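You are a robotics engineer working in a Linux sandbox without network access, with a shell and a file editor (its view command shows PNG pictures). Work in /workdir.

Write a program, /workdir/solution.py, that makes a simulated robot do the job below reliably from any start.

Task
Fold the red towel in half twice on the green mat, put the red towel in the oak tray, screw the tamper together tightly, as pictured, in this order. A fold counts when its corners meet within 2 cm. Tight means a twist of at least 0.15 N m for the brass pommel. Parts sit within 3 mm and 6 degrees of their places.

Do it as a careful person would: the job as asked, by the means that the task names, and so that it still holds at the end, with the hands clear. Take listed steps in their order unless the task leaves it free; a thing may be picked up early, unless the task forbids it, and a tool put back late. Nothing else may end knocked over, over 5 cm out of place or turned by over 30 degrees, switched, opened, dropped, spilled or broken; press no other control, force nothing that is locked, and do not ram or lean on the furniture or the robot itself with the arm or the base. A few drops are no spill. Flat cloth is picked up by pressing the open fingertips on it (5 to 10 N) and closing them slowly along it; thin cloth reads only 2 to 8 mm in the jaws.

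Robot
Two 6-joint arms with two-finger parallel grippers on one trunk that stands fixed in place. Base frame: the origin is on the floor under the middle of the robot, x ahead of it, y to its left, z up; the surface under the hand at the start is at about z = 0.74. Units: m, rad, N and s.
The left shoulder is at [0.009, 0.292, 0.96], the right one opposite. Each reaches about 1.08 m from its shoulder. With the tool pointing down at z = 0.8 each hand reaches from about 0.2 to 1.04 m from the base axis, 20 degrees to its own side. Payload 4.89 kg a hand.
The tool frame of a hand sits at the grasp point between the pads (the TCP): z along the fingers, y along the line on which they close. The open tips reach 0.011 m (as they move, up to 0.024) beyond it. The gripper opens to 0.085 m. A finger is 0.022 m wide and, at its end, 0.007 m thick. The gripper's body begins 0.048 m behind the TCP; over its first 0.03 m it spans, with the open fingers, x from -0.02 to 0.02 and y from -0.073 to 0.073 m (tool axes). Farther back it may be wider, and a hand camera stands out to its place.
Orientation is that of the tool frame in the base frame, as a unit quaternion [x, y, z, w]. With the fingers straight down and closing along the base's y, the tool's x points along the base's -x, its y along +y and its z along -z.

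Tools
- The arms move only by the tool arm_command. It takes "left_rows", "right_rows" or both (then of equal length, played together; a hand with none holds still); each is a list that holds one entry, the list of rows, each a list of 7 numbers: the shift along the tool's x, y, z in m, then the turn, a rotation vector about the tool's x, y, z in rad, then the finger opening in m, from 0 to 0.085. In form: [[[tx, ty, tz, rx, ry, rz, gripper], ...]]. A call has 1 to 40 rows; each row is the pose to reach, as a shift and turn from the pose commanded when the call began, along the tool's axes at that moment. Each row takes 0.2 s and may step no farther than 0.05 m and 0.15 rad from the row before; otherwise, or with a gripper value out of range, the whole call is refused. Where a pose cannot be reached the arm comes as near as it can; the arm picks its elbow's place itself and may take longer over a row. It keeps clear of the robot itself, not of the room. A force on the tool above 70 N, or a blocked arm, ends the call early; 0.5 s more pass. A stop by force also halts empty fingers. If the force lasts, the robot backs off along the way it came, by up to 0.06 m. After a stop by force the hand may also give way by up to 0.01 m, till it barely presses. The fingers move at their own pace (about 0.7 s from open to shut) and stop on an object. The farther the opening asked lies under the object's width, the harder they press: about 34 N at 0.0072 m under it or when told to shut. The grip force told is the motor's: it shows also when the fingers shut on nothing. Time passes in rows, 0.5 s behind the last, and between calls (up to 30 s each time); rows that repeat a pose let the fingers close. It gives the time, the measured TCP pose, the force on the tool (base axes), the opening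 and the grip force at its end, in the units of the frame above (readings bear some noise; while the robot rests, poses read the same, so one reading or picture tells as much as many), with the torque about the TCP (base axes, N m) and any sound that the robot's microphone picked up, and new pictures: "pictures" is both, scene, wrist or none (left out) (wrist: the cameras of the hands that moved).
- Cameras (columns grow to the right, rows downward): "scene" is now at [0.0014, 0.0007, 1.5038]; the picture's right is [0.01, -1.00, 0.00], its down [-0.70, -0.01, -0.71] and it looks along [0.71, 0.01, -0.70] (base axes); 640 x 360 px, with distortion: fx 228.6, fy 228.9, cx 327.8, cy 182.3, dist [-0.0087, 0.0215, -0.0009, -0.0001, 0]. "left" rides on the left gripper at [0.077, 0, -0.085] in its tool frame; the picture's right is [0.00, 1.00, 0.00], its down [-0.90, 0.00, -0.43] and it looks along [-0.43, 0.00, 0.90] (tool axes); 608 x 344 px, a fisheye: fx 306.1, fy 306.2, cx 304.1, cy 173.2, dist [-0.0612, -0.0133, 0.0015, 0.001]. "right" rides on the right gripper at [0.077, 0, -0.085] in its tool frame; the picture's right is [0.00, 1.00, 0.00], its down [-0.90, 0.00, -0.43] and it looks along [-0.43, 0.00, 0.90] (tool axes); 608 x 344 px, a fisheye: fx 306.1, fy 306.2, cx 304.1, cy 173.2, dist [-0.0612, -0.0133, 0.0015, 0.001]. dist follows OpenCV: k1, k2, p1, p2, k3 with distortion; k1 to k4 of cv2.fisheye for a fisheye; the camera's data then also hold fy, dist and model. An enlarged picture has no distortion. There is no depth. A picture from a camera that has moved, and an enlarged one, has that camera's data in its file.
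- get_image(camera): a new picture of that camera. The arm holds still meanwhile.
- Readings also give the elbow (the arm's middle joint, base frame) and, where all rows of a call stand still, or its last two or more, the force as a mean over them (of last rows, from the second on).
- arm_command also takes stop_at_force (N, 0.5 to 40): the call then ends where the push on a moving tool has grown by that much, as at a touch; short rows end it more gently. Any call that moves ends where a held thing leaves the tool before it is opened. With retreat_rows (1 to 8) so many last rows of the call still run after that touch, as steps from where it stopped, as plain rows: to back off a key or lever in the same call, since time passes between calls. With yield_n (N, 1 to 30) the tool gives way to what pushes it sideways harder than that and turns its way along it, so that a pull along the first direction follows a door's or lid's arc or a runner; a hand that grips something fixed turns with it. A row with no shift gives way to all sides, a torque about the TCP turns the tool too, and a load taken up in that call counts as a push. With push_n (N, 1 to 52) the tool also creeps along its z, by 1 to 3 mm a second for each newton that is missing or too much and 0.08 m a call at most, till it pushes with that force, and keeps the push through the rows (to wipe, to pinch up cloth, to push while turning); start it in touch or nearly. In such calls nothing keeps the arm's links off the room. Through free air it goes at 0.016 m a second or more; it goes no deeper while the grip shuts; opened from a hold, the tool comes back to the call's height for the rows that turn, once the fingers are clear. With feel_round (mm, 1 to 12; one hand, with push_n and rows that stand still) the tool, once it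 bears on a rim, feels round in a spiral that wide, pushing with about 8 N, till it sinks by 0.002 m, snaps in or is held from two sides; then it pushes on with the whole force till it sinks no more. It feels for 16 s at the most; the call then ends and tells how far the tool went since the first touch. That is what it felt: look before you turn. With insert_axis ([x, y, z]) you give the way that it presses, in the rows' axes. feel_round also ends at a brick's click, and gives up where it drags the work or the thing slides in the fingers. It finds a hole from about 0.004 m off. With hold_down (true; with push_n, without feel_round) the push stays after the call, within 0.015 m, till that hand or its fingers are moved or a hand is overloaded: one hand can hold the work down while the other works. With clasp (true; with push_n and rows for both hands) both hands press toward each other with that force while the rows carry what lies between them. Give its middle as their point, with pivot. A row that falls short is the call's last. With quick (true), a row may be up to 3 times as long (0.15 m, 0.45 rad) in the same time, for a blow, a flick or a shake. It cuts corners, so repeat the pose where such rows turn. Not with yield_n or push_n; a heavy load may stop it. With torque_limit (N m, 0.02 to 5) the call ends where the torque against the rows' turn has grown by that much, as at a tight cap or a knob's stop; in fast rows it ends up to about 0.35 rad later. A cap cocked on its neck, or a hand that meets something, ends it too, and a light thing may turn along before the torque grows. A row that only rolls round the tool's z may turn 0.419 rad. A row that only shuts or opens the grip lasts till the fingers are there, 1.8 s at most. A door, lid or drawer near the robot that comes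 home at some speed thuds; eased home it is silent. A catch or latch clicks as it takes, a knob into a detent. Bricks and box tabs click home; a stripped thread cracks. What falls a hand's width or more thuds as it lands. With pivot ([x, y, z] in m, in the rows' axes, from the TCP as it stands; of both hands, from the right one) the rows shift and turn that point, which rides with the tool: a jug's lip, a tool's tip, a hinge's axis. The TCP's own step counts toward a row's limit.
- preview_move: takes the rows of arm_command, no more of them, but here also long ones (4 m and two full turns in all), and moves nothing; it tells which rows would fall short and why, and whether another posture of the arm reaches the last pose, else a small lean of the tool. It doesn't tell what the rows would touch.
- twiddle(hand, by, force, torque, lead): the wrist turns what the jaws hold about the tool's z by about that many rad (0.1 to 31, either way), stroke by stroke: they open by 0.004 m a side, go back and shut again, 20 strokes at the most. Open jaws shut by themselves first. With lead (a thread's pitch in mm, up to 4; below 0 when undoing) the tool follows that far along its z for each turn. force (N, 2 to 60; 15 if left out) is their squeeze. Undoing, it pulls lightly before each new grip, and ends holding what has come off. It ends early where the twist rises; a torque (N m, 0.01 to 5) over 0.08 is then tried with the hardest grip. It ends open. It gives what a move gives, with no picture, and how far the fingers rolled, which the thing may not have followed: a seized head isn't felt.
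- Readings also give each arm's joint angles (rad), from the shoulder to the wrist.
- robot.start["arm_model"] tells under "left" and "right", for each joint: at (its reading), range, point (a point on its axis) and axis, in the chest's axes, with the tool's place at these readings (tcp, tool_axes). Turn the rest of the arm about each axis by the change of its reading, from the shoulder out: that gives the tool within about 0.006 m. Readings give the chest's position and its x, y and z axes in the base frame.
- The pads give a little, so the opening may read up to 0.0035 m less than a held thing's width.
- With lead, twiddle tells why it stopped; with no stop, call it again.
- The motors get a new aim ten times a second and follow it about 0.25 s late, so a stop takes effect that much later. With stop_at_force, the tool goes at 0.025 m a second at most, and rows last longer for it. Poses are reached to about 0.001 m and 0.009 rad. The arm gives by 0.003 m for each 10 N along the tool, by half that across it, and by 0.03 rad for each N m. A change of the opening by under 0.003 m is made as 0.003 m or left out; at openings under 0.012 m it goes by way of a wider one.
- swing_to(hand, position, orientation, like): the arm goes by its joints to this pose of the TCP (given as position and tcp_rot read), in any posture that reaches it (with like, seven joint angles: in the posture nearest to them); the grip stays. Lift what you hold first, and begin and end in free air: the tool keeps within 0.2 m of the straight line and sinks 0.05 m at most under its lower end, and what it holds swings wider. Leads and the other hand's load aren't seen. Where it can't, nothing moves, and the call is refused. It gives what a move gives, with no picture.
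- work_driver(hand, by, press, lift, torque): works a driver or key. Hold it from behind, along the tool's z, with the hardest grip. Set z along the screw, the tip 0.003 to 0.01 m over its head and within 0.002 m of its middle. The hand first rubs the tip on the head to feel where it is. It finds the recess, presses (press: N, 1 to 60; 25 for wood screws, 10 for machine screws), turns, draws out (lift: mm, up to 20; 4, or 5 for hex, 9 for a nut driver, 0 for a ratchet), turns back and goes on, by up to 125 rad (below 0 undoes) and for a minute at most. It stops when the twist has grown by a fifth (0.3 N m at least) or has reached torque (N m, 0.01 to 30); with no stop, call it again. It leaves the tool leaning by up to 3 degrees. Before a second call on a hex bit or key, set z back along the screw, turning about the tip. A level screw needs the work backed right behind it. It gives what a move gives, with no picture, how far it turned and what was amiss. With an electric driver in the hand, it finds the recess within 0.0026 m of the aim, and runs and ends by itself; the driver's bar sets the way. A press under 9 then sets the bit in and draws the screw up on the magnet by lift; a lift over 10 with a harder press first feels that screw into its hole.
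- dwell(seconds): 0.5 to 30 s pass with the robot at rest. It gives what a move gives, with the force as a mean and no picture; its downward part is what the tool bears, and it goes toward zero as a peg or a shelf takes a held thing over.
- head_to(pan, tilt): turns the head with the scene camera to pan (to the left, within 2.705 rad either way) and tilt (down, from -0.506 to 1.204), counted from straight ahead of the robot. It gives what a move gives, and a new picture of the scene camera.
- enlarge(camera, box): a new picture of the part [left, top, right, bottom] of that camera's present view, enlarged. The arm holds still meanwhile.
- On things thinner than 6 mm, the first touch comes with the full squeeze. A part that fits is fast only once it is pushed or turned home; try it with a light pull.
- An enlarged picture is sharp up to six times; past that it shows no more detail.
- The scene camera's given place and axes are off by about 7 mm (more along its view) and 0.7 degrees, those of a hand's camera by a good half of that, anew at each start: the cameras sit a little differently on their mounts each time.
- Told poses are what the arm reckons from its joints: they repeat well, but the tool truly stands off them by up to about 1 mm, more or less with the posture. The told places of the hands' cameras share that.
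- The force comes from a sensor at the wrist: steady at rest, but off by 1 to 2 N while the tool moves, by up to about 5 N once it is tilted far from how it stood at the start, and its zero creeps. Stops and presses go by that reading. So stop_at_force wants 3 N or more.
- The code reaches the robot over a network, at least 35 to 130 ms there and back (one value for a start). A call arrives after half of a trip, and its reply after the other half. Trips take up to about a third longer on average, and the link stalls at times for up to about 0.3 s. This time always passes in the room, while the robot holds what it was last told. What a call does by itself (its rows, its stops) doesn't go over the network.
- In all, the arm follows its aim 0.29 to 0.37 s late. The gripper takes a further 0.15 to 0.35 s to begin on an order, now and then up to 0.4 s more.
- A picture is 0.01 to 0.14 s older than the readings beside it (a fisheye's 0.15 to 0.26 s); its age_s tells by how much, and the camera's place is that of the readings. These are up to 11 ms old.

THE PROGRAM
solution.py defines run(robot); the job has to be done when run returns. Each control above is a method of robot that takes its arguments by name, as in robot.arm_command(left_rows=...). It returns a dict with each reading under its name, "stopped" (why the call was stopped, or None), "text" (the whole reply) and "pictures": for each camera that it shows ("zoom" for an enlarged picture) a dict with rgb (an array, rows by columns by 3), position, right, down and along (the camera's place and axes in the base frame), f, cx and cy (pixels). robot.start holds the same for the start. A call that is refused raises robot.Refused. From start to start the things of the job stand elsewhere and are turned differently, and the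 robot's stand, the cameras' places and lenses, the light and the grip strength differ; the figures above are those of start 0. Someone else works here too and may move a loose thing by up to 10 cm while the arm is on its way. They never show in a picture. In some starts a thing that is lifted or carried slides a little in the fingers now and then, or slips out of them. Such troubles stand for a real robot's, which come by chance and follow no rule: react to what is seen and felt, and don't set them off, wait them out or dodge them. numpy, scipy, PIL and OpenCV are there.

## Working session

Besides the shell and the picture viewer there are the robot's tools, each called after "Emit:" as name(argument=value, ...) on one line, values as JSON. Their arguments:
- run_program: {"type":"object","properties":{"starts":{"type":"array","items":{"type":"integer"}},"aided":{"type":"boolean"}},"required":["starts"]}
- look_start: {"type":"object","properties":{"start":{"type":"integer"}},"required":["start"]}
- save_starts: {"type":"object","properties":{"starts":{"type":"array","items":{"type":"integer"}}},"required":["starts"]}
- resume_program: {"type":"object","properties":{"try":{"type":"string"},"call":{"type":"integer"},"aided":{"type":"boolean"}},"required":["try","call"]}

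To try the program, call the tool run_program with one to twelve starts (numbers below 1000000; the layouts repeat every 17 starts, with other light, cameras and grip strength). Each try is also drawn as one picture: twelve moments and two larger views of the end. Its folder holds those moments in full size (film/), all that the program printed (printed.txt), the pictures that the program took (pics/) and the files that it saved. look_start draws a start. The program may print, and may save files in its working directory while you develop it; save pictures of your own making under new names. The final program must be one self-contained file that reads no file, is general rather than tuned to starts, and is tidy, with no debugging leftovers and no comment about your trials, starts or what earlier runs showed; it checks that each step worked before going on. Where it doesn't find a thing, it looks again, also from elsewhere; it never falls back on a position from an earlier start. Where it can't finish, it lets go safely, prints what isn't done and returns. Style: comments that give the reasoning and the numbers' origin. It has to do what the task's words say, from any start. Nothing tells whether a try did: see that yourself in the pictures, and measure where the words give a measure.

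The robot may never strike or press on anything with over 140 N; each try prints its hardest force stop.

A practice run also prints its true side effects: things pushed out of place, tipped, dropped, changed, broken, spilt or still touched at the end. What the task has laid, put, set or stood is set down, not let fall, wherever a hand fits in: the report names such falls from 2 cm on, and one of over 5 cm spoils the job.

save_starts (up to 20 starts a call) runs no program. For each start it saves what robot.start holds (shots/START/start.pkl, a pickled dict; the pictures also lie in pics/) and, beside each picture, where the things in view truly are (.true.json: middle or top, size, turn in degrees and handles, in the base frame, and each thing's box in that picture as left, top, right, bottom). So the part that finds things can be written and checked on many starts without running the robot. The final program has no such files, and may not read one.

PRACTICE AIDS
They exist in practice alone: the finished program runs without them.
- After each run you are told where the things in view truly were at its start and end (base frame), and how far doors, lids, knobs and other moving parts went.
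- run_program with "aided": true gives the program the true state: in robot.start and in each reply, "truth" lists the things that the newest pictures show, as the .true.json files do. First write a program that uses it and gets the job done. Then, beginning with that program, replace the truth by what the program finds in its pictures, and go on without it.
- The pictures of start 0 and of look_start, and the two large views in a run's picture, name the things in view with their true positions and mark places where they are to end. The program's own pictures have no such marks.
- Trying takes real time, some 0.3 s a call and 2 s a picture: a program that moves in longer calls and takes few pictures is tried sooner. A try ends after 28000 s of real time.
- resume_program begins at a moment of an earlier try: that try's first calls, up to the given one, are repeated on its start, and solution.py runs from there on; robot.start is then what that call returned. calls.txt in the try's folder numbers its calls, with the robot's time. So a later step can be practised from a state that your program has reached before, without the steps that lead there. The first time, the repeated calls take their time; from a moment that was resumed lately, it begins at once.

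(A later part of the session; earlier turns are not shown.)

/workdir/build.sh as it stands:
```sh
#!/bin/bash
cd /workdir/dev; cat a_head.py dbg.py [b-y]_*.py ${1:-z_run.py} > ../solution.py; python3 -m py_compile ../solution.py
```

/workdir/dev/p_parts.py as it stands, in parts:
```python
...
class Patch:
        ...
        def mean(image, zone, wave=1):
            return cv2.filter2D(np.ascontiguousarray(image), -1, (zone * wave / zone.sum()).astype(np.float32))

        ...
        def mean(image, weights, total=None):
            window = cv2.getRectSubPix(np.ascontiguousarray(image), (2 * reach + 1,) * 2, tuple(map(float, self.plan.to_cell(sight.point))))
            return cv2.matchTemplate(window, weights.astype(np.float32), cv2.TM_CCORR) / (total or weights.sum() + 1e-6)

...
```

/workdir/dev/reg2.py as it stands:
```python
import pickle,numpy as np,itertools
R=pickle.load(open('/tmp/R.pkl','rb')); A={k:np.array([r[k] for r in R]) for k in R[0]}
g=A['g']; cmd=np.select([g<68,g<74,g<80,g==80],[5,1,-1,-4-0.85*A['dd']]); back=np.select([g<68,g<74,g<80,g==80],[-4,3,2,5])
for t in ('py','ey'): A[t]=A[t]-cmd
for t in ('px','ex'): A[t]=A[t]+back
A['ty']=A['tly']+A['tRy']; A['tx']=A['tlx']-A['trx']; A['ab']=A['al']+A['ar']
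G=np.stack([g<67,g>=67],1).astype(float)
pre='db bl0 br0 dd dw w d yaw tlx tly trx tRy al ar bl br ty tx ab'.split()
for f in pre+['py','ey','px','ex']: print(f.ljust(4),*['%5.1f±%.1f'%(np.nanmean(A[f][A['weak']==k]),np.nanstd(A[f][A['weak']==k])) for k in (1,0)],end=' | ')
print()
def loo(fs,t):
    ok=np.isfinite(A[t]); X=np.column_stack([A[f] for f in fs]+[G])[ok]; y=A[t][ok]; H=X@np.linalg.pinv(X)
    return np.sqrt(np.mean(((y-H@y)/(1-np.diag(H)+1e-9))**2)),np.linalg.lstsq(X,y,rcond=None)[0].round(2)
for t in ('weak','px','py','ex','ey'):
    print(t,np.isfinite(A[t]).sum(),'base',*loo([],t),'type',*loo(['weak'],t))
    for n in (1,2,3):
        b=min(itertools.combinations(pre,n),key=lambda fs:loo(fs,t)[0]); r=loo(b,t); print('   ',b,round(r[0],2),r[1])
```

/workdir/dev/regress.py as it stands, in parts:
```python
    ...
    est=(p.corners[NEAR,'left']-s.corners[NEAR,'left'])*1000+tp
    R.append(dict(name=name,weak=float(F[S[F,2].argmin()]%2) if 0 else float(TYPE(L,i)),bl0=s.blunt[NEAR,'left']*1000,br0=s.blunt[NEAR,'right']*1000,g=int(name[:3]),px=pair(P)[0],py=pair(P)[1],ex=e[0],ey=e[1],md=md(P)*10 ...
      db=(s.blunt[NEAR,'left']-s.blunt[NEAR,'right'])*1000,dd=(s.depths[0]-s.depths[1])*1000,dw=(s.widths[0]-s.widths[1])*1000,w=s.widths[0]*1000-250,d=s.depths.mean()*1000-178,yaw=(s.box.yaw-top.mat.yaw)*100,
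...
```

```bash
cd /workdir; cat >> dev/reg2.py <<'E'
print()
for t in ('py','ey'):
  for fs in (['dd'],['dd','db'],['dd','tly'],['dd','db','tly'],['dd','weak'],['db','tly'],['dd','db','ty']): print(t,fs,*loo(fs,t))
for r,py,ey,px,ex in zip(R,A['py'],A['ey'],A['px'],A['ex']):
    if r['g']>=67: print(r['name'],int(r['weak']),*['%s %3.0f'%(k,r[k]) for k in ('dd','db','tly','tRy','w')],' py %3.0f ey %3.0f px %3.0f ex %3.0f'%(py,ey,px,ex),'md %2.0f %2.0f'%(r['md'],r['mde']))
E
python3 dev/reg2.py | tail -52
```

```text
py ['dd'] 5.692489790721288 [ 0.67 -5.66  1.04]
py ['dd', 'db'] 5.738157377541973 [ 0.65 -0.1  -5.59  1.26]
py ['dd', 'tly'] 5.745964593038805 [ 0.55 -0.23 -6.62 -0.16]
py ['dd', 'db', 'tly'] 5.825170480363362 [ 0.55 -0.08 -0.21 -6.46  0.14]
py ['dd', 'weak'] 5.283872545119701 [ 0.55  4.64 -7.72 -1.58]
py ['db', 'tly'] 6.099849474093281 [-0.07 -0.43 -7.83 -2.33]
py ['dd', 'db', 'ty'] 5.833993310742429 [ 0.51 -0.06 -0.14 -6.21  0.23]
ey ['dd'] 5.7394396936325744 [ 0.98 -5.88  4.06]
ey ['dd', 'db'] 5.841036490196597 [ 0.95 -0.1  -5.84  4.28]
ey ['dd', 'tly'] 5.790436392059465 [ 0.84 -0.24 -6.96  2.77]
ey ['dd', 'db', 'tly'] 5.896813638018025 [ 0.82 -0.09 -0.23 -6.89  3.02]
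ey ['dd', 'weak'] 5.6719432631128415 [ 0.86  3.17 -7.26  2.04]
ey ['db', 'tly'] 6.5302904772554236 [-0.13 -0.56 -8.92 -0.31]
ey ['dd', 'db', 'ty'] 5.921208813900341 [ 0.78 -0.07 -0.14 -6.55  3.17]
067_132 0 dd  -2 db  11 tly  -2 tRy   6 w   7  py  -4 ey  -6 px  -5 ex -11 md  7 11
067_133 1 dd  -0 db   3 tly -10 tRy  -5 w   3  py   3 ey  -0 px   5 ex  10 md 15 18
067_136 1 dd  -4 db  -7 tly  -2 tRy  -0 w   1  py   0 ey  -1 px   0 ex   3 md 15 15
067_141 1 dd   0 db   5 tly -11 tRy  -6 w   5  py   9 ey  11 px  -4 ex   5 md 19 22
067_143 0 dd  -4 db   5 tly  -2 tRy   3 w   4  py  -3 ey   7 px  -1 ex   9 md  8 21
067_145 1 dd  -1 db  -1 tly  -9 tRy  -4 w   3  py   4 ey   2 px  -6 ex   1 md 16 12
067_147 0 dd  -7 db  16 tly  -3 tRy   4 w   5  py  -3 ey  -2 px  -6 ex  -7 md  9 10
069_138 0 dd  -9 db   9 tly  -0 tRy   3 w   2  py  -7 ey nan px  -6 ex nan md 15 nan
069_138 0 dd   1 db   3 tly -13 tRy  -5 w   6  py  -9 ey nan px   0 ex nan md 15 nan
069_148 1 dd  -2 db  -4 tly  -8 tRy  -5 w   2  py  -3 ey nan px   2 ex nan md  5 69
069_150 1 dd  -1 db  -4 tly  -4 tRy  -5 w  -3  py  -4 ey nan px  -1 ex nan md 10 nan
069_151 1 dd   4 db   9 tly -15 tRy -12 w   2  py  13 ey  16 px   7 ex  13 md 20 25
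069_153 1 dd  -1 db  -8 tly  -1 tRy  -4 w  -5  py  -0 ey   1 px   8 ex   6 md 11 10
069_154 0 dd  -3 db   4 tly  -1 tRy   1 w  -0  py -11 ey  -8 px   2 ex   4 md 18 12
069_158 1 dd   4 db   2 tly -10 tRy  -8 w   2  py   2 ey   4 px  -1 ex   4 md  8  8
069_159 1 dd -11 db  -7 tly  -0 tRy   8 w   7  py  -8 ey  -9 px  -3 ex  -4 md 17 18
074_160 1 dd  -1 db   1 tly -11 tRy  -5 w   5  py  11 ey  15 px   9 ex  10 md 20 22
074_161 1 dd  -4 db  -8 tly   1 tRy   6 w   2  py   9 ey   9 px   6 ex   8 md 11 12
074_163 0 dd  -5 db  13 tly  -1 tRy   4 w   3  py  -4 ey nan px -12 ex nan md 17 nan
074_164 1 dd  -6 db  -4 tly  -3 tRy  -0 w   1  py   1 ey nan px   4 ex nan md 22 39
074_165 1 dd  -1 db  -4 tly  -7 tRy  -6 w   0  py   6 ey   7 px  -3 ex   7 md 10 10
074_166 0 dd  -7 db  12 tly  -1 tRy   5 w   4  py  -4 ey  -4 px  -0 ex   4 md 14  9
074_167 0 dd  -4 db   8 tly  -2 tRy   2 w   3  py  -1 ey  -2 px  -1 ex   3 md  9  6
074_169 0 dd  -6 db  13 tly  -1 tRy   2 w   0  py  -4 ey  -5 px   7 ex   5 md 16 16
074_171 0 dd  -1 db  -0 tly  -8 tRy  -4 w   4  py  -2 ey  -5 px   0 ex   1 md  6  9
074_172 1 dd -13 db -11 tly  -3 tRy   3 w   5  py  -7 ey nan px   6 ex nan md 26 66
080_173 1 dd  -9 db   3 tly  -3 tRy  -2 w  -3  py  -5 ey  -8 px  -3 ex  11 md 16 20
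080_175 0 dd  -2 db   8 tly   4 tRy   2 w  -4  py  -6 ey  -5 px   2 ex   4 md 12  9
080_176 0 dd  -4 db   5 tly   6 tRy   6 w  -0  py  -9 ey   3 px  -3 ex   1 md 15 27
080_177 0 dd  -3 db   5 tly   0 tRy   5 w   2  py   8 ey   7 px   7 ex  12 md  9  9
080_178 0 dd  -2 db  -3 tly  -2 tRy   4 w   5  py  -7 ey nan px  -4 ex nan md 18 nan
080_179 0 dd  -1 db  13 tly  -3 tRy   2 w   4  py  -4 ey  -5 px   1 ex   3 md 13 12
080_180 1 dd   0 db  -3 tly  -3 tRy  -1 w   1  py  13 ey  12 px  11 ex  13 md 16 19
080_181 0 dd   1 db   5 tly  -2 tRy   4 w   6  py  -8 ey nan px  -5 ex nan md 25 nan
080_182 0 dd  -2 db   6 tly   3 tRy   5 w  -2  py  -3 ey nan px  14 ex nan md 24 nan
080_183 0 dd  -2 db  13 tly  -1 tRy   5 w   4  py  -5 ey nan px   2 ex nan md 19 nan
080_184 1 dd  -4 db  -7 tly  -4 tRy  -4 w  -0  py   4 ey   2 px   8 ex  11 md  7  9
```

```bash
cd /workdir; cat > dev/reg3.py <<'E'
exec(open('dev/reg2.py').read().split("for f in pre")[0])
A={k:v[g>=67] for k,v in A.items()}
A['y']=np.nanmean([A['py'],A['ey']],0); A['x']=np.where(np.isfinite(A['ex']),(A['px']+3.5+A['ex'])/2,A['px']+3.5)
def loo(fs,t):
    X=np.column_stack([A[f] for f in fs]+[np.ones(len(A[t]))]); y=A[t]; H=X@np.linalg.pinv(X)
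    return np.sqrt(np.mean(((y-H@y)/(1-np.diag(H)+1e-9))**2)).round(2),np.linalg.lstsq(X,y,rcond=None)[0].round(2)
for t in 'yx':
    print(t,len(A[t]),*loo([],t),'type',*loo(['weak'],t),*loo(['weak','dd'],t))
    for n in (1,2,3):
        for b in sorted(itertools.combinations(pre,n),key=lambda fs:loo(fs,t)[0])[:3]: print('   ',b,*loo(b,t))
print(*loo(['dd','db'],'y'),*loo(['dd','db','ty'],'y'),*loo(['db','ty'],'y'))
print(np.corrcoef(A['x'],A['y'])[0,1])
E
python3 dev/reg3.py
```

```text
y 37 6.6 [-0.75] type 5.8 [ 6.72 -4.02] 5.13 [ 6.4   0.77 -1.53]
    ('dd',) 5.99 [0.82 1.73]
    ('tRy',) 6.01 [-0.65 -0.68]
    ('ty',) 6.08 [-0.34 -1.93]
    ('dd', 'al') 5.29 [ 0.96 -2.38  1.32]
    ('tly', 'al') 5.32 [-0.8  -2.72 -4.56]
    ('dd', 'ab') 5.4 [ 1.01 -1.12  1.43]
    ('tly', 'al', 'tx') 4.86 [-0.68 -2.69  0.78 -2.15]
    ('d', 'tly', 'ab') 4.88 [ 1.1  -0.93 -1.38 -6.77]
    ('d', 'tly', 'al') 4.9 [ 1.02 -0.85 -2.76 -6.28]
x 37 5.69 [4.57] type 5.51 [3.68 2.78] 5.6 [3.58 0.25 3.58]
    ('al',) 4.81 [-2.5   3.69]
    ('ab',) 4.97 [-1.12  3.69]
    ('ar',) 5.26 [-1.68  3.84]
    ('tly', 'al') 4.7 [-0.32 -2.82  2.42]
    ('al', 'ty') 4.71 [-2.62 -0.16  3.08]
    ('dd', 'al') 4.73 [ 0.43 -2.71  4.93]
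    ('dd', 'tx', 'ab') 4.12 [ 1.39 -1.38 -1.48  4.11]
    ('dd', 'al', 'tx') 4.2 [ 1.19 -2.95 -1.19  4.12]
    ('dd', 'ar', 'tx') 4.43 [ 1.45 -2.44 -1.44  4.24]
5.9 [ 0.86 -0.21  2.42] 6.03 [ 0.6  -0.15 -0.18  0.85] 6.24 [-0.09 -0.33 -1.66]
0.4770000517700739
```

```bash
cd /workdir; show(){ tac runs/080_start$1/log.txt | awk '{print} /ridges/{exit}' | tac | cut -c1-160 | grep -v "free True\|pitch\|twist\|  tray\| far " | sed 's/ 0\.[0-9]* \[[0-9,]*\] w/ w/' | head -$2; }; show 176 40; echo; show 173 40 | head -24; echo; show 182 30
```

```text
  ridges [(-0.0, 0.35), (-0.0, 0.28)]
[477s] pinched [[706,171,749],[711,-149,743],[951,-141,743],[948,162,750]] w 2.0 2.4 
[484s] taut [[686,-112,811],[690,-84,811],[698,134,813],[686,126,819]] w 2.0 2.4 STOP stopped in row 4 (right hand): the force on t
[489s] on mat [[721,-110,757],[725,-107,751],[731,135,753],[732,131,754]] w 2.4 3.1 
  lengths [0.165, 0.166]
[496s] laid [[651,-114,746],[655,-111,741],[654,131,748],[656,128,749]] w 2.4 2.7 
[502s] look [[651,-114,746],[655,-111,740],[654,131,748],[656,128,749]] w 84.7 39.4 
  sheet 0.513 box [184, 255] 0.02 d [179, 183] w [249, 249] [648, 132] 9 [648, -116] 4 [827, 135] 0 [832, -114] 0
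[511s] clamped [[653,-109,764],[657,-109,755],[655,131,749],[656,127,749]] w 84.7 2.4 
[521s] pinched [[657,-103,771],[658,-109,755],[656,131,750],[660,126,751]] w 2.0 2.4 
[528s] over [[644,120,761],[652,124,759],[655,133,748],[660,130,748]] w 2.4 2.4 
[530s] open [[646,119,759],[653,121,761],[655,133,747],[659,130,750]] w 22.4 21.8 
[533s] free [[645,122,746],[651,123,752],[654,133,746],[659,130,749]] w 22.4 21.8 
[544s] ironed [[646,122,746],[651,122,753],[654,133,746],[659,130,749]] w 64.9 21.8 
[547s] look [[646,122,746],[651,122,753],[654,133,746],[659,130,749]] w 85.3 40.5 
  sheet 0.257 box [187, 127] -0.02 d [190, 172] w [126, 126] [638, 135] 14 [651, 9] 4 [829, 132] 1 [824, 6] 2
  top layer [6.642, -11.824]
[560s] clamped [[649,121,763],[652,121,763],[657,133,754],[660,132,759]] w 4.4 40.5 
[564s] hangs [[883,108,977],[886,108,975],[885,120,966],[889,119,967]] w 4.4 40.5 
[568s] laid [[733,120,780],[736,120,778],[728,118,759],[741,131,771]] w 4.4 40.5 
[570s] open [[733,118,780],[738,117,781],[729,121,758],[741,129,771]] w 25.5 40.5 
[572s] shut [[731,118,779],[733,118,778],[727,118,757],[738,131,772]] w 4.4 40.5 
[577s] over tray [[929,382,1003],[931,382,1001],[933,396,990],[934,395,994]] w 4.4 40.5 
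[582s] laid [[779,401,784],[781,401,783],[775,398,762],[786,413,777]] w 4.4 40.5 
[583s] open [[780,400,786],[784,397,788],[777,397,762],[786,411,777]] w 25.5 40.5 
[586s] free [[767,401,768],[771,398,770],[773,401,747],[775,409,769]] w 25.2 40.5 
[589s] look [[767,401,768],[771,398,770],[773,401,747],[775,409,769]] w 85.3 40.5 
  sheet 0.258 box [191, 131] 0.08 d [174, 185] w [129, 127] [760, 414] 13 [766, 285] 5 [934, 421] 1 [951, 294] 4
  room 0.017 0.864 0.0
[602s] ironed [[764,406,750],[768,403,753],[770,389,747],[771,416,752]] w 64.9 40.5 
[604s] look [[764,406,750],[768,403,753],[770,389,747],[771,416,752]] w 84.7 40.5 
  sheet 0.257 box [187, 140] -0.0 d [164, 185] w [132, 127] [767, 418] 2 [764, 286] 7 [932, 420] 0 [949, 294] 5
[604s] END [[764,406,750],[768,403,753],[770,389,747],[771,416,752]] w 84.7 40.5 
DONE

  ridges [(-0.02, 0.21), (-0.02, 0.14)]
[446s] pinched [[874,43,747],[861,-246,762],[625,-244,751],[646,67,746]] w 2.0 2.4 
[452s] taut [[605,31,824],[632,25,812],[612,-207,805],[606,-196,810]] w 2.4 2.4 STOP stopped in row 3 (left hand): the force on the
[457s] on mat [[644,32,750],[627,36,743],[626,-211,743],[631,-198,746]] w 2.4 2.4 
  lengths [0.161, 0.166]
[464s] laid [[567,26,744],[555,28,726],[561,-217,733],[563,-204,742]] w 2.4 2.4 
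[470s] look [[567,26,744],[556,28,725],[561,-217,733],[562,-204,742]] w 85.1 40.5 
  sheet 0.493 box [181, 254] 0.04 d [165, 175] w [247, 248] [556, 30] 12 [557, -216] 9 [721, 37] 0 [733, -210] 1
[480s] clamped [[567,25,744],[556,27,725],[558,-213,749],[563,-202,755]] w 85.1 3.3 
[492s] pinched [[573,23,746],[558,26,729],[561,-214,753],[564,-202,755]] w 9.9 3.3 
[499s] over [[569,23,744],[555,23,725],[562,28,773],[558,16,760]] w 9.2 3.3 
[501s] open [[565,28,739],[561,20,717],[561,34,766],[559,15,764]] w 22.4 22.4 
[504s] free [[564,28,738],[561,21,717],[558,33,763],[553,18,760]] w 22.4 22.4 
[518s] ironed [[564,28,738],[560,21,717],[555,31,763],[552,17,760]] w 65.6 22.4 
[522s] look [[564,28,738],[560,21,717],[555,31,763],[552,17,760]] w 85.1 40.5 
  sheet 0.244 box [184, 126] 0.04 d [169, 182] w [123, 125] [551, 29] 1 [540, -93] 13 [720, 41] 3 [722, -84] 2
  top layer [-8.764, 6.338]
[535s] clamped [[568,20,763],[570,15,749],[565,16,768],[562,13,766]] w 4.8 40.5 
[539s] hangs [[797,5,966],[791,3,954],[800,1,972],[795,-1,970]] w 4.8 40.5 
[543s] laid [[648,17,773],[645,15,760],[650,13,779],[645,11,776]] w 4.8 40.5 
[545s] open [[649,26,769],[648,11,756],[665,15,785],[656,14,784]] w 24.9 40.5 
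[547s] shut [[648,22,771],[647,12,756],[647,14,777],[641,12,778]] w 4.8 40.5 
[552s] over tray [[808,275,991],[802,265,976],[806,268,996],[802,264,996]] w 4.8 40.5 
[557s] laid [[661,288,776],[658,279,760],[658,282,780],[654,278,779]] w 4.8 40.5 

  ridges [(-0.11, 0.0), (-0.11, 0.0)]
[385s] pinched [[628,149,743],[595,-174,743],[841,-193,744],[866,123,752]] w 2.1 2.3 
[391s] taut [[600,-144,800],[592,-125,812],[602,93,800],[575,75,809]] w 2.1 2.3 STOP stopped in row 4 (right hand): the force on th
[396s] on mat [[624,-150,752],[638,-135,754],[624,90,746],[629,86,756]] w 2.1 2.3 
  lengths [0.164, 0.164]
[403s] laid [[555,-153,749],[569,-131,749],[551,89,737],[554,84,747]] w 2.1 2.3 
[409s] look [[556,-152,749],[569,-131,749],[551,89,737],[554,85,746]] w 85.3 40.3 
  sheet 0.511 box [182, 256] 0.01 d [180, 183] w [248, 253] [550, 92] 12 [552, -155] 6 [731, 95] 1 [736, -158] 1
[419s] clamped [[557,-149,763],[569,-130,752],[551,89,738],[554,84,748]] w 85.3 2.9 
[432s] pinched [[557,-149,763],[570,-130,752],[555,89,740],[560,82,752]] w 2.3 2.9 
[438s] over [[552,79,761],[567,65,758],[547,79,727],[549,75,741]] w 2.3 2.9 
[440s] open [[552,79,761],[568,66,760],[547,79,727],[549,75,741]] w 22.4 21.6 
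[443s] free [[550,81,748],[565,67,747],[547,79,727],[550,76,733]] w 22.4 21.6 
[457s] ironed [[550,81,748],[565,63,746],[547,79,726],[550,76,733]] w 64.7 21.6 
[460s] look [[550,81,748],[565,63,746],[547,79,726],[550,76,733]] w 84.8 40.8 
  sheet 0.256 box [182, 130] 0.0 d [177, 174] w [126, 128] [549, 85] 5 [548, -40] 3 [727, 92] 4 [722, -36] 0
  top layer [-5.899, -2.782]
[474s] clamped [[553,82,761],[563,60,757],[545,72,749],[549,72,751]] w 3.9 40.3 
[478s] hangs [[784,68,976],[789,45,966],[770,57,972],[774,57,971]] w 3.9 40.8 
[482s] laid [[634,82,777],[642,59,769],[620,65,768],[627,71,769]] w 3.9 40.3 
[484s] open [[642,79,783],[647,58,771],[622,62,768],[631,71,774]] w 25.2 40.3 
[485s] shut [[633,81,778],[642,59,769],[621,61,768],[626,70,769]] w 3.9 40.3 
[491s] over tray [[794,343,1002],[800,322,991],[781,333,997],[785,333,995]] w 3.9 40.8 
[496s] laid [[644,359,782],[653,338,773],[632,349,774],[637,349,774]] w 3.9 40.3 
[497s] open [[654,358,789],[658,337,776],[638,353,780],[642,350,781]] w 25.2 40.3 
[500s] free [[633,359,762],[646,336,752],[624,356,747],[628,355,749]] w 25.2 40.3 
[503s] look [[633,359,762],[646,336,752],[624,356,747],[628,355,749]] w 85.3 40.3 
  sheet 0.276 box [195, 143] 0.06 d [178, 201] w [129, 118] [628, 356] 0 [622, 227] 10 [805, 378] 1 [821, 261] 4
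MISHAP the towel does not lie folded in the tray
[509s] look [[633,359,762],[646,336,752],[624,356,747],[628,355,749]] w 85.3 40.8 
```

```bash
cd /workdir; cat dev/mont.py | head -20; ls runs/080_start181/d*_top.jpg | sed -n 4,15p | tr '\n' ' '
```

```text
import sys,cv2,numpy as np,os
def mont(files,out,cols=3,w=608):
    ims=[]
    for f in files:
        im=cv2.imread(f) if isinstance(f,str) else f
        im=cv2.resize(im,(w,int(im.shape[0]*w/im.shape[1])),interpolation=cv2.INTER_AREA if im.shape[1]>w else cv2.INTER_CUBIC)
        if isinstance(f,str): cv2.putText(im,os.path.basename(f)[:-4],(4,16),0,0.55,(0,255,255),1)
        ims.append(im)
    rows=[]
    for i in range(0,len(ims),cols):
        r=ims[i:i+cols]; h=max(x.shape[0] for x in r)
        r=[np.pad(x,((0,h-x.shape[0]),(0,0),(0,0))) for x in r]
        while len(r)<cols: r.append(r[0]*0)
        rows.append(np.hstack(r))
    cv2.imwrite(out,np.vstack(rows))
if __name__=='__main__':
    import os; mont([f for f in sys.argv[4:] if os.path.exists(f)],sys.argv[1],int(sys.argv[2]),int(sys.argv[3]))
runs/080_start181/d007_top.jpg runs/080_start181/d009_top.jpg runs/080_start181/d011_top.jpg runs/080_start181/d013_top.jpg runs/080_start181/d015_top.jpg runs/080_start181/d017_top.jpg runs/080_start181/d019_top.jpg runs/080_start181/d021_top.jpg runs/080_start181/d023_top.jpg runs/080_start181/d025_top.jpg runs/080_start181/d027_top.jpg runs/080_start181/d029_top.jpg 
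```

```bash
cd /workdir; python3 dev/mont.py /tmp/m.png 4 330 $(ls runs/080_start181/d*_top.jpg | sed -n 5,12p) $(ls runs/080_start178/d*_top.jpg | sed -n 6,9p)
```

```text
(no output)
```

View /tmp/m.png

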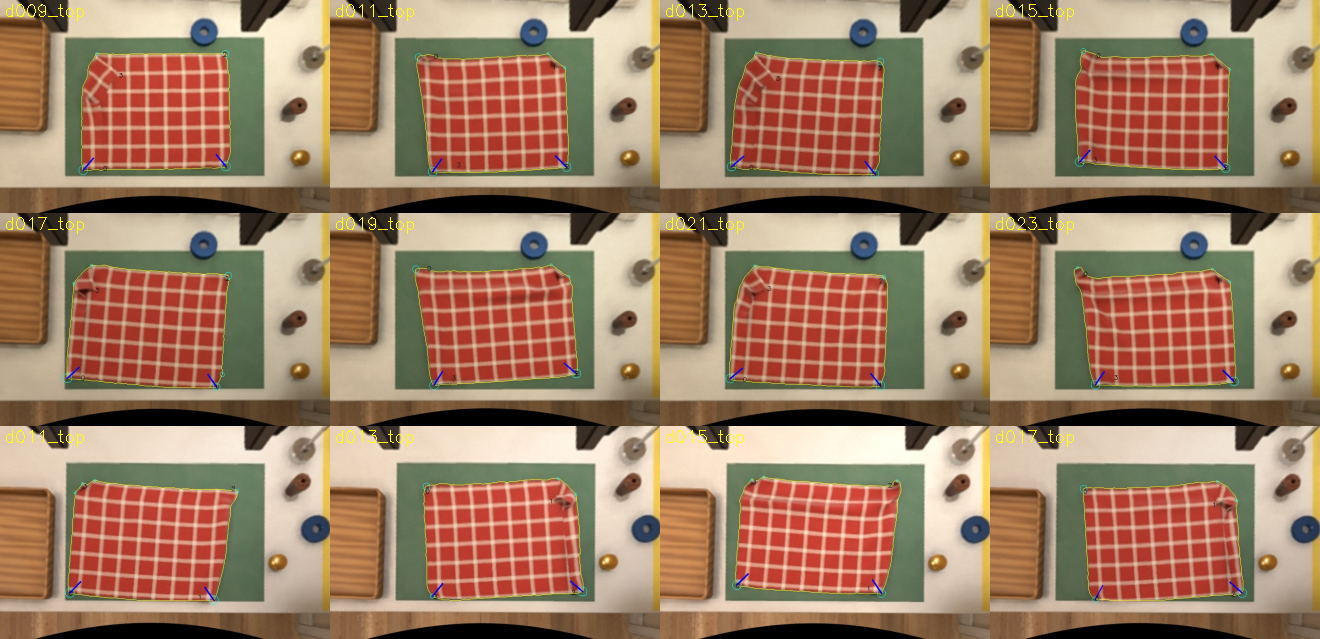

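```bash
cd /workdir; for s in 181 178 182 184; do grep "sheet 0.\(8[4-9]\|9[0-4]\)" runs/080_start$s/log.txt | sed -E 's/.*sheet (\S+) box .* (d \[[0-9, ]*\] w \[[0-9, ]*\]) \[.*\] ([0-9]+) \[.*\] ([0-9]+) \[.*\] ([0-9]+) \[.*\] ([0-9]+)$/\1 \2 b \3 \4 \5 \6/' | paste - - ; echo; done
```

```text
0.858 d [255, 246] w [297, 311] b 5 3 1 4	0.892 d [250, 245] w [321, 292] b 2 9 7 3
0.869 d [257, 243] w [301, 319] b 6 5 8 19	0.877 d [247, 245] w [321, 292] b 5 7 10 7
0.892 d [235, 248] w [320, 317] b 1 5 2 23	0.934 d [246, 246] w [337, 324] b 4 8 18 2
0.891 d [250, 239] w [318, 326] b 4 6 1 16	0.914 d [247, 243] w [334, 305] b 4 7 12 9
0.876 d [219, 244] w [313, 325] b 2 6 2 15	0.925 d [234, 246] w [329, 317] b 1 8 10 2

0.891 d [246, 237] w [319, 321] b 4 0 12 0	0.904 d [239, 243] w [331, 316] b 12 3 9 13
0.923 d [245, 239] w [320, 338] b 4 2 15 0	0.927 d [253, 243] w [333, 323] b 14 2 8 17
0.893 d [234, 232] w [321, 334] b 5 4 13 1	0.909 d [242, 240] w [334, 326] b 9 4 2 17
0.893 d [240, 229] w [325, 335] b 6 4 15 6	0.923 d [242, 230] w [354, 315] b 12 6 9 5
0.876 d [205, 217] w [360, 359] b 5 1 4 1	

0.851 d [241, 253] w [305, 315] b 5 2 13 8	0.867 d [241, 221] w [319, 313] b 8 6 7 8
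0.891 d [240, 241] w [317, 334] b 3 8 15 8	0.888 d [215, 208] w [358, 351] b 10 1 0 16
0.881 d [213, 217] w [364, 358] b 10 1 0 5	0.905 d [233, 196] w [344, 330] b 11 0 3 12

0.862 d [233, 240] w [326, 312] b 3 3 15 3	0.917 d [246, 243] w [335, 321] b 10 2 3 14
0.887 d [237, 244] w [317, 335] b 4 9 15 5	0.898 d [245, 227] w [334, 314] b 9 6 4 8
0.903 d [216, 235] w [360, 359] b 10 2 0 13	
```

```bash
cd /workdir; sed -i "s/R.append(dict(name=name,/R.append(dict(name=name,sl=np.angle(top.weave.sum()*np.exp(-4j*s.box.yaw))*25,slm=np.angle(top.weave.sum()*np.exp(-4j*top.mat.yaw))*25,/" dev/regress.py; python3 dev/regress.py; cat >> dev/reg3.py <<'E'
for t in 'yx':
  for fs in (['sl'],['sl','dd'],['ab','dd'],['slm','dd'],['sl','dd','db']): print(t,fs,*loo(fs,t))
print(A['sl'].mean(),A['sl'].std(),np.corrcoef(A['sl'],A['ab'])[0,1])
E
python3 dev/reg3.py | tail -11
```

```text
61
y ['sl'] 6.56 [-2.07  0.01]
y ['sl', 'dd'] 5.4 [-3.6   1.09  3.88]
y ['ab', 'dd'] 5.4 [-1.12  1.01  1.43]
y ['slm', 'dd'] 5.74 [-1.94  0.8   7.42]
y ['sl', 'dd', 'db'] 5.49 [-3.58  1.09 -0.    3.88]
x ['sl'] 5.29 [-2.77  5.58]
x ['sl', 'dd'] 5.1 [-3.53  0.54  7.51]
x ['ab', 'dd'] 4.82 [-1.28  0.49  5.06]
x ['slm', 'dd'] 5.81 [-1.2   0.27  8.92]
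x ['sl', 'dd', 'db'] 5.28 [-3.22  0.53 -0.07  7.55]
0.36508013945745355 0.8444503981950238 0.8714759005768807
```

```bash
cd /workdir/dev; ls; wc -l *.py | tail -40; cat go.sh build.sh; cat exp17.txt; cat z_run.py; cat dbg.py
```

```text
a_head.py
b_motion.py
base0.py
bias.py
blunt.py
c_cam.py
carry.py
cases.txt
claims
corners.py
cover.py
ctest.py
ctest2.py
ctest3.py
d_cell.py
dbg.py
e_look.py
exp1.py
exp10.txt
exp11.txt
exp12.txt
exp13.txt
exp14.txt
exp15.txt
exp16.txt
exp17.txt
exp18.txt
exp19.txt
exp2.py
exp3.txt
exp4.txt
exp5.txt
exp6.txt
exp7.txt
exp7_lib.txt
exp8.txt
exp8_lib.txt
exp9.txt
exp9_lib.txt
exputil.py
f_cloth.py
flops.py
g_spread.py
go.sh
h_fold.py
hooks.py
kin.py
ktest.py
mont.py
near.py
old
outcomes.py
p_parts.py
pinches.py
plib.py
poltest.py
pred.py
ptest.py
ptest2.py
ptest3.py
ptest4.py
ptest5.py
ptop.py
ptop2.py
ptop3.py
ptray.py
q_tamper.py
reg2.py
reg3.py
regress.py
rounds.py
short.py
show.sh
stages.py
stripes.py
strips.py
t_lib.txt
tools.py
tops.py
truth.py
types.py_
variants.txt
vis0.py
weak.py
widths.py
x_common.txt
z_run.py
zz.txt
    17 flops.py
   192 g_spread.py
   258 h_fold.py
    11 hooks.py
    43 kin.py
    20 ktest.py
    17 mont.py
     9 near.py
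    28 outcomes.py
   180 p_parts.py
    17 pinches.py
    14 plib.py
    30 poltest.py
    18 pred.py
    28 ptest.py
    22 ptest2.py
    19 ptest3.py
    13 ptest4.py
     9 ptest5.py
    20 ptop.py
    17 ptop2.py
    20 ptop3.py
    16 ptray.py
   407 q_tamper.py
    22 reg2.py
    15 reg3.py
    33 regress.py
    13 rounds.py
    14 short.py
    22 stages.py
    14 stripes.py
    33 strips.py
    25 tools.py
     7 tops.py
    16 truth.py
    18 vis0.py
    20 weak.py
    11 widths.py
    29 z_run.py
  2861 total
#!/bin/bash
cd /workdir/dev; cat x_common.txt "$@" > zz.txt; cd ..; ./build.sh zz.txt
def run(robot):
    global CAP
    CAP=520
    cell=Cell(robot); TW(cell.arms,'start'); cell.survey()
    try: fold_towel(cell); LOG('DONE')
    except Trouble as t: LOG('TROUBLE',t)


# ---------------------------------------------------------------------------- the job

def let_go_safely(cell):
    """A hand that holds something goes straight down till it touches, at most to the table, before it opens."""
    arms = cell.arms
    for hand in HANDS:
        if holds(arms, hand):
            arms.go(hand, arms.pos[hand] - (fingertips(arms, hand)[2] - MAT - 0.005) * UP, step=0.005, stop_at_force=5)
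        arms.go(hand, gap=min(arms.width(hand) + 0.025, 0.085), settle=2)
        arms.go(hand, at(arms.pos[hand], max(arms.pos[hand][2], MAT + 0.2)))


def run(robot):
    cell = Cell(robot)
    undone = ["the towel is not folded and in the tray", "the tamper is not screwed together"]
    try:
        cell.survey()
        fold_towel(cell)
        undone.pop(0)
        Tamper(cell).build()
        LOG('DONE', cell.arms.reply['clock'])
        print("Done: the towel lies folded in the tray, and the tamper is tight.")
    except (Trouble, robot.Refused) as trouble:
        LOG('TROUBLE', trouble)
        with contextlib.suppress(robot.Refused):
            let_go_safely(cell)
        print(f"Not finished, because {trouble}: {' and '.join(undone)}.")
import time as _time, pickle as _pickle
_T0=_time.time()
def LOG(*a):
    with open('log.txt','a') as f:
        f.write(' '.join(str(np.round(x,3).tolist()) if isinstance(x,(np.ndarray,float,np.floating)) else str(x) for x in a)+'\n')
_N=[0]
def SAVE(name,im):
    _N[0]+=1
    cv2.imwrite(f'd{_N[0]:03d}_{name}.jpg',im[...,::-1] if im.ndim==3 else im,[cv2.IMWRITE_JPEG_QUALITY,90])
_TRUTH={}
def TRUE(reply,name):
    for t in reply.get('truth',[]): _TRUTH[t['name']]=t
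    return _TRUTH.get(name)
def TW(a,tag):
    t=TRUE(a.reply,'red towel'); C=t and np.array(t['own_corners'])
    d=[] if not t else np.round([1000*np.linalg.norm(C[i]-C[j]) for i,j in ((0,3),(1,2),(0,1),(2,3),(0,2),(1,3))]).astype(int).tolist()
    LOG(f"[{a.reply['clock']:.0f}s]",tag,*( (str(np.round(C*1000).astype(int).tolist()).replace(' ',''),t['lies_open'],str(d).replace(' ','')) if t else ()),'w',*[float(round(a.width(h)*1000,1)) for h in HANDS], 'STOP '+str(a.reply['stopped'])[:100] if a.reply['stopped'] else '',*(['tip',(fingertips(a,'left')*1000).astype(int)] if VAR.get('trace') else []))
    if 'short' in a.reply['text'] or 'out of reach' in a.reply['text']: LOG('    TEXT',[l[:200] for l in a.reply['text'].split('\n') if 'short' in l or 'reach' in l])
    return C
def KEEP(cell,top):
    C=TW(cell.arms,'look'); SAVE('top',top.rgb)
    cv2.imwrite(f'k{_N[0]:03d}.png',top.rgb[...,::-1])
    with open(f'k{_N[0]:03d}.txt','w') as f: f.write(repr(dict(C=None if C is None else C.tolist(),mat=[cell.mat.centre.tolist(),cell.mat.half.tolist(),float(cell.mat.yaw)])))
    top.n=_N[0]
def AID(cell,tips):
    C=np.array(_TRUTH['red towel']['own_corners'])
    for t in tips: t.corner=float(np.linalg.norm(C[:,:2]-t.xy,axis=1).min()<0.012)
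def MARK(top,tips,pinches):
    im=top.rgb.copy(); P=lambda xy: tuple(int(round(v)) for v in top.plan.to_cell(xy))
    cv2.drawContours(im,cv2.findContours(top.mask.astype(np.uint8),0,1)[0],-1,(255,255,0),1)
    for t in tips: cv2.circle(im,P(t.xy),int(3+5*max(t.corner,0)),(0,255,255),1)
    for p in pinches:
        cv2.line(im,P(p.edge),P(p.edge+p.inward*p.depth),(0,0,255),2)
    if 'red towel' in _TRUTH:
        for i,c in enumerate(_TRUTH['red towel']['own_corners']): cv2.putText(im,str(i),tuple(np.array(P(np.array(c)))+[-4,4]),0,0.45,(0,0,0),1)
    cv2.imwrite(f'd{top.n:03d}_top.jpg',im[...,::-1])
CAP=1e9; VAR={'bite':0.036,'aside':(0.012,0.012)}cat: build.sh: No such file or directory
```

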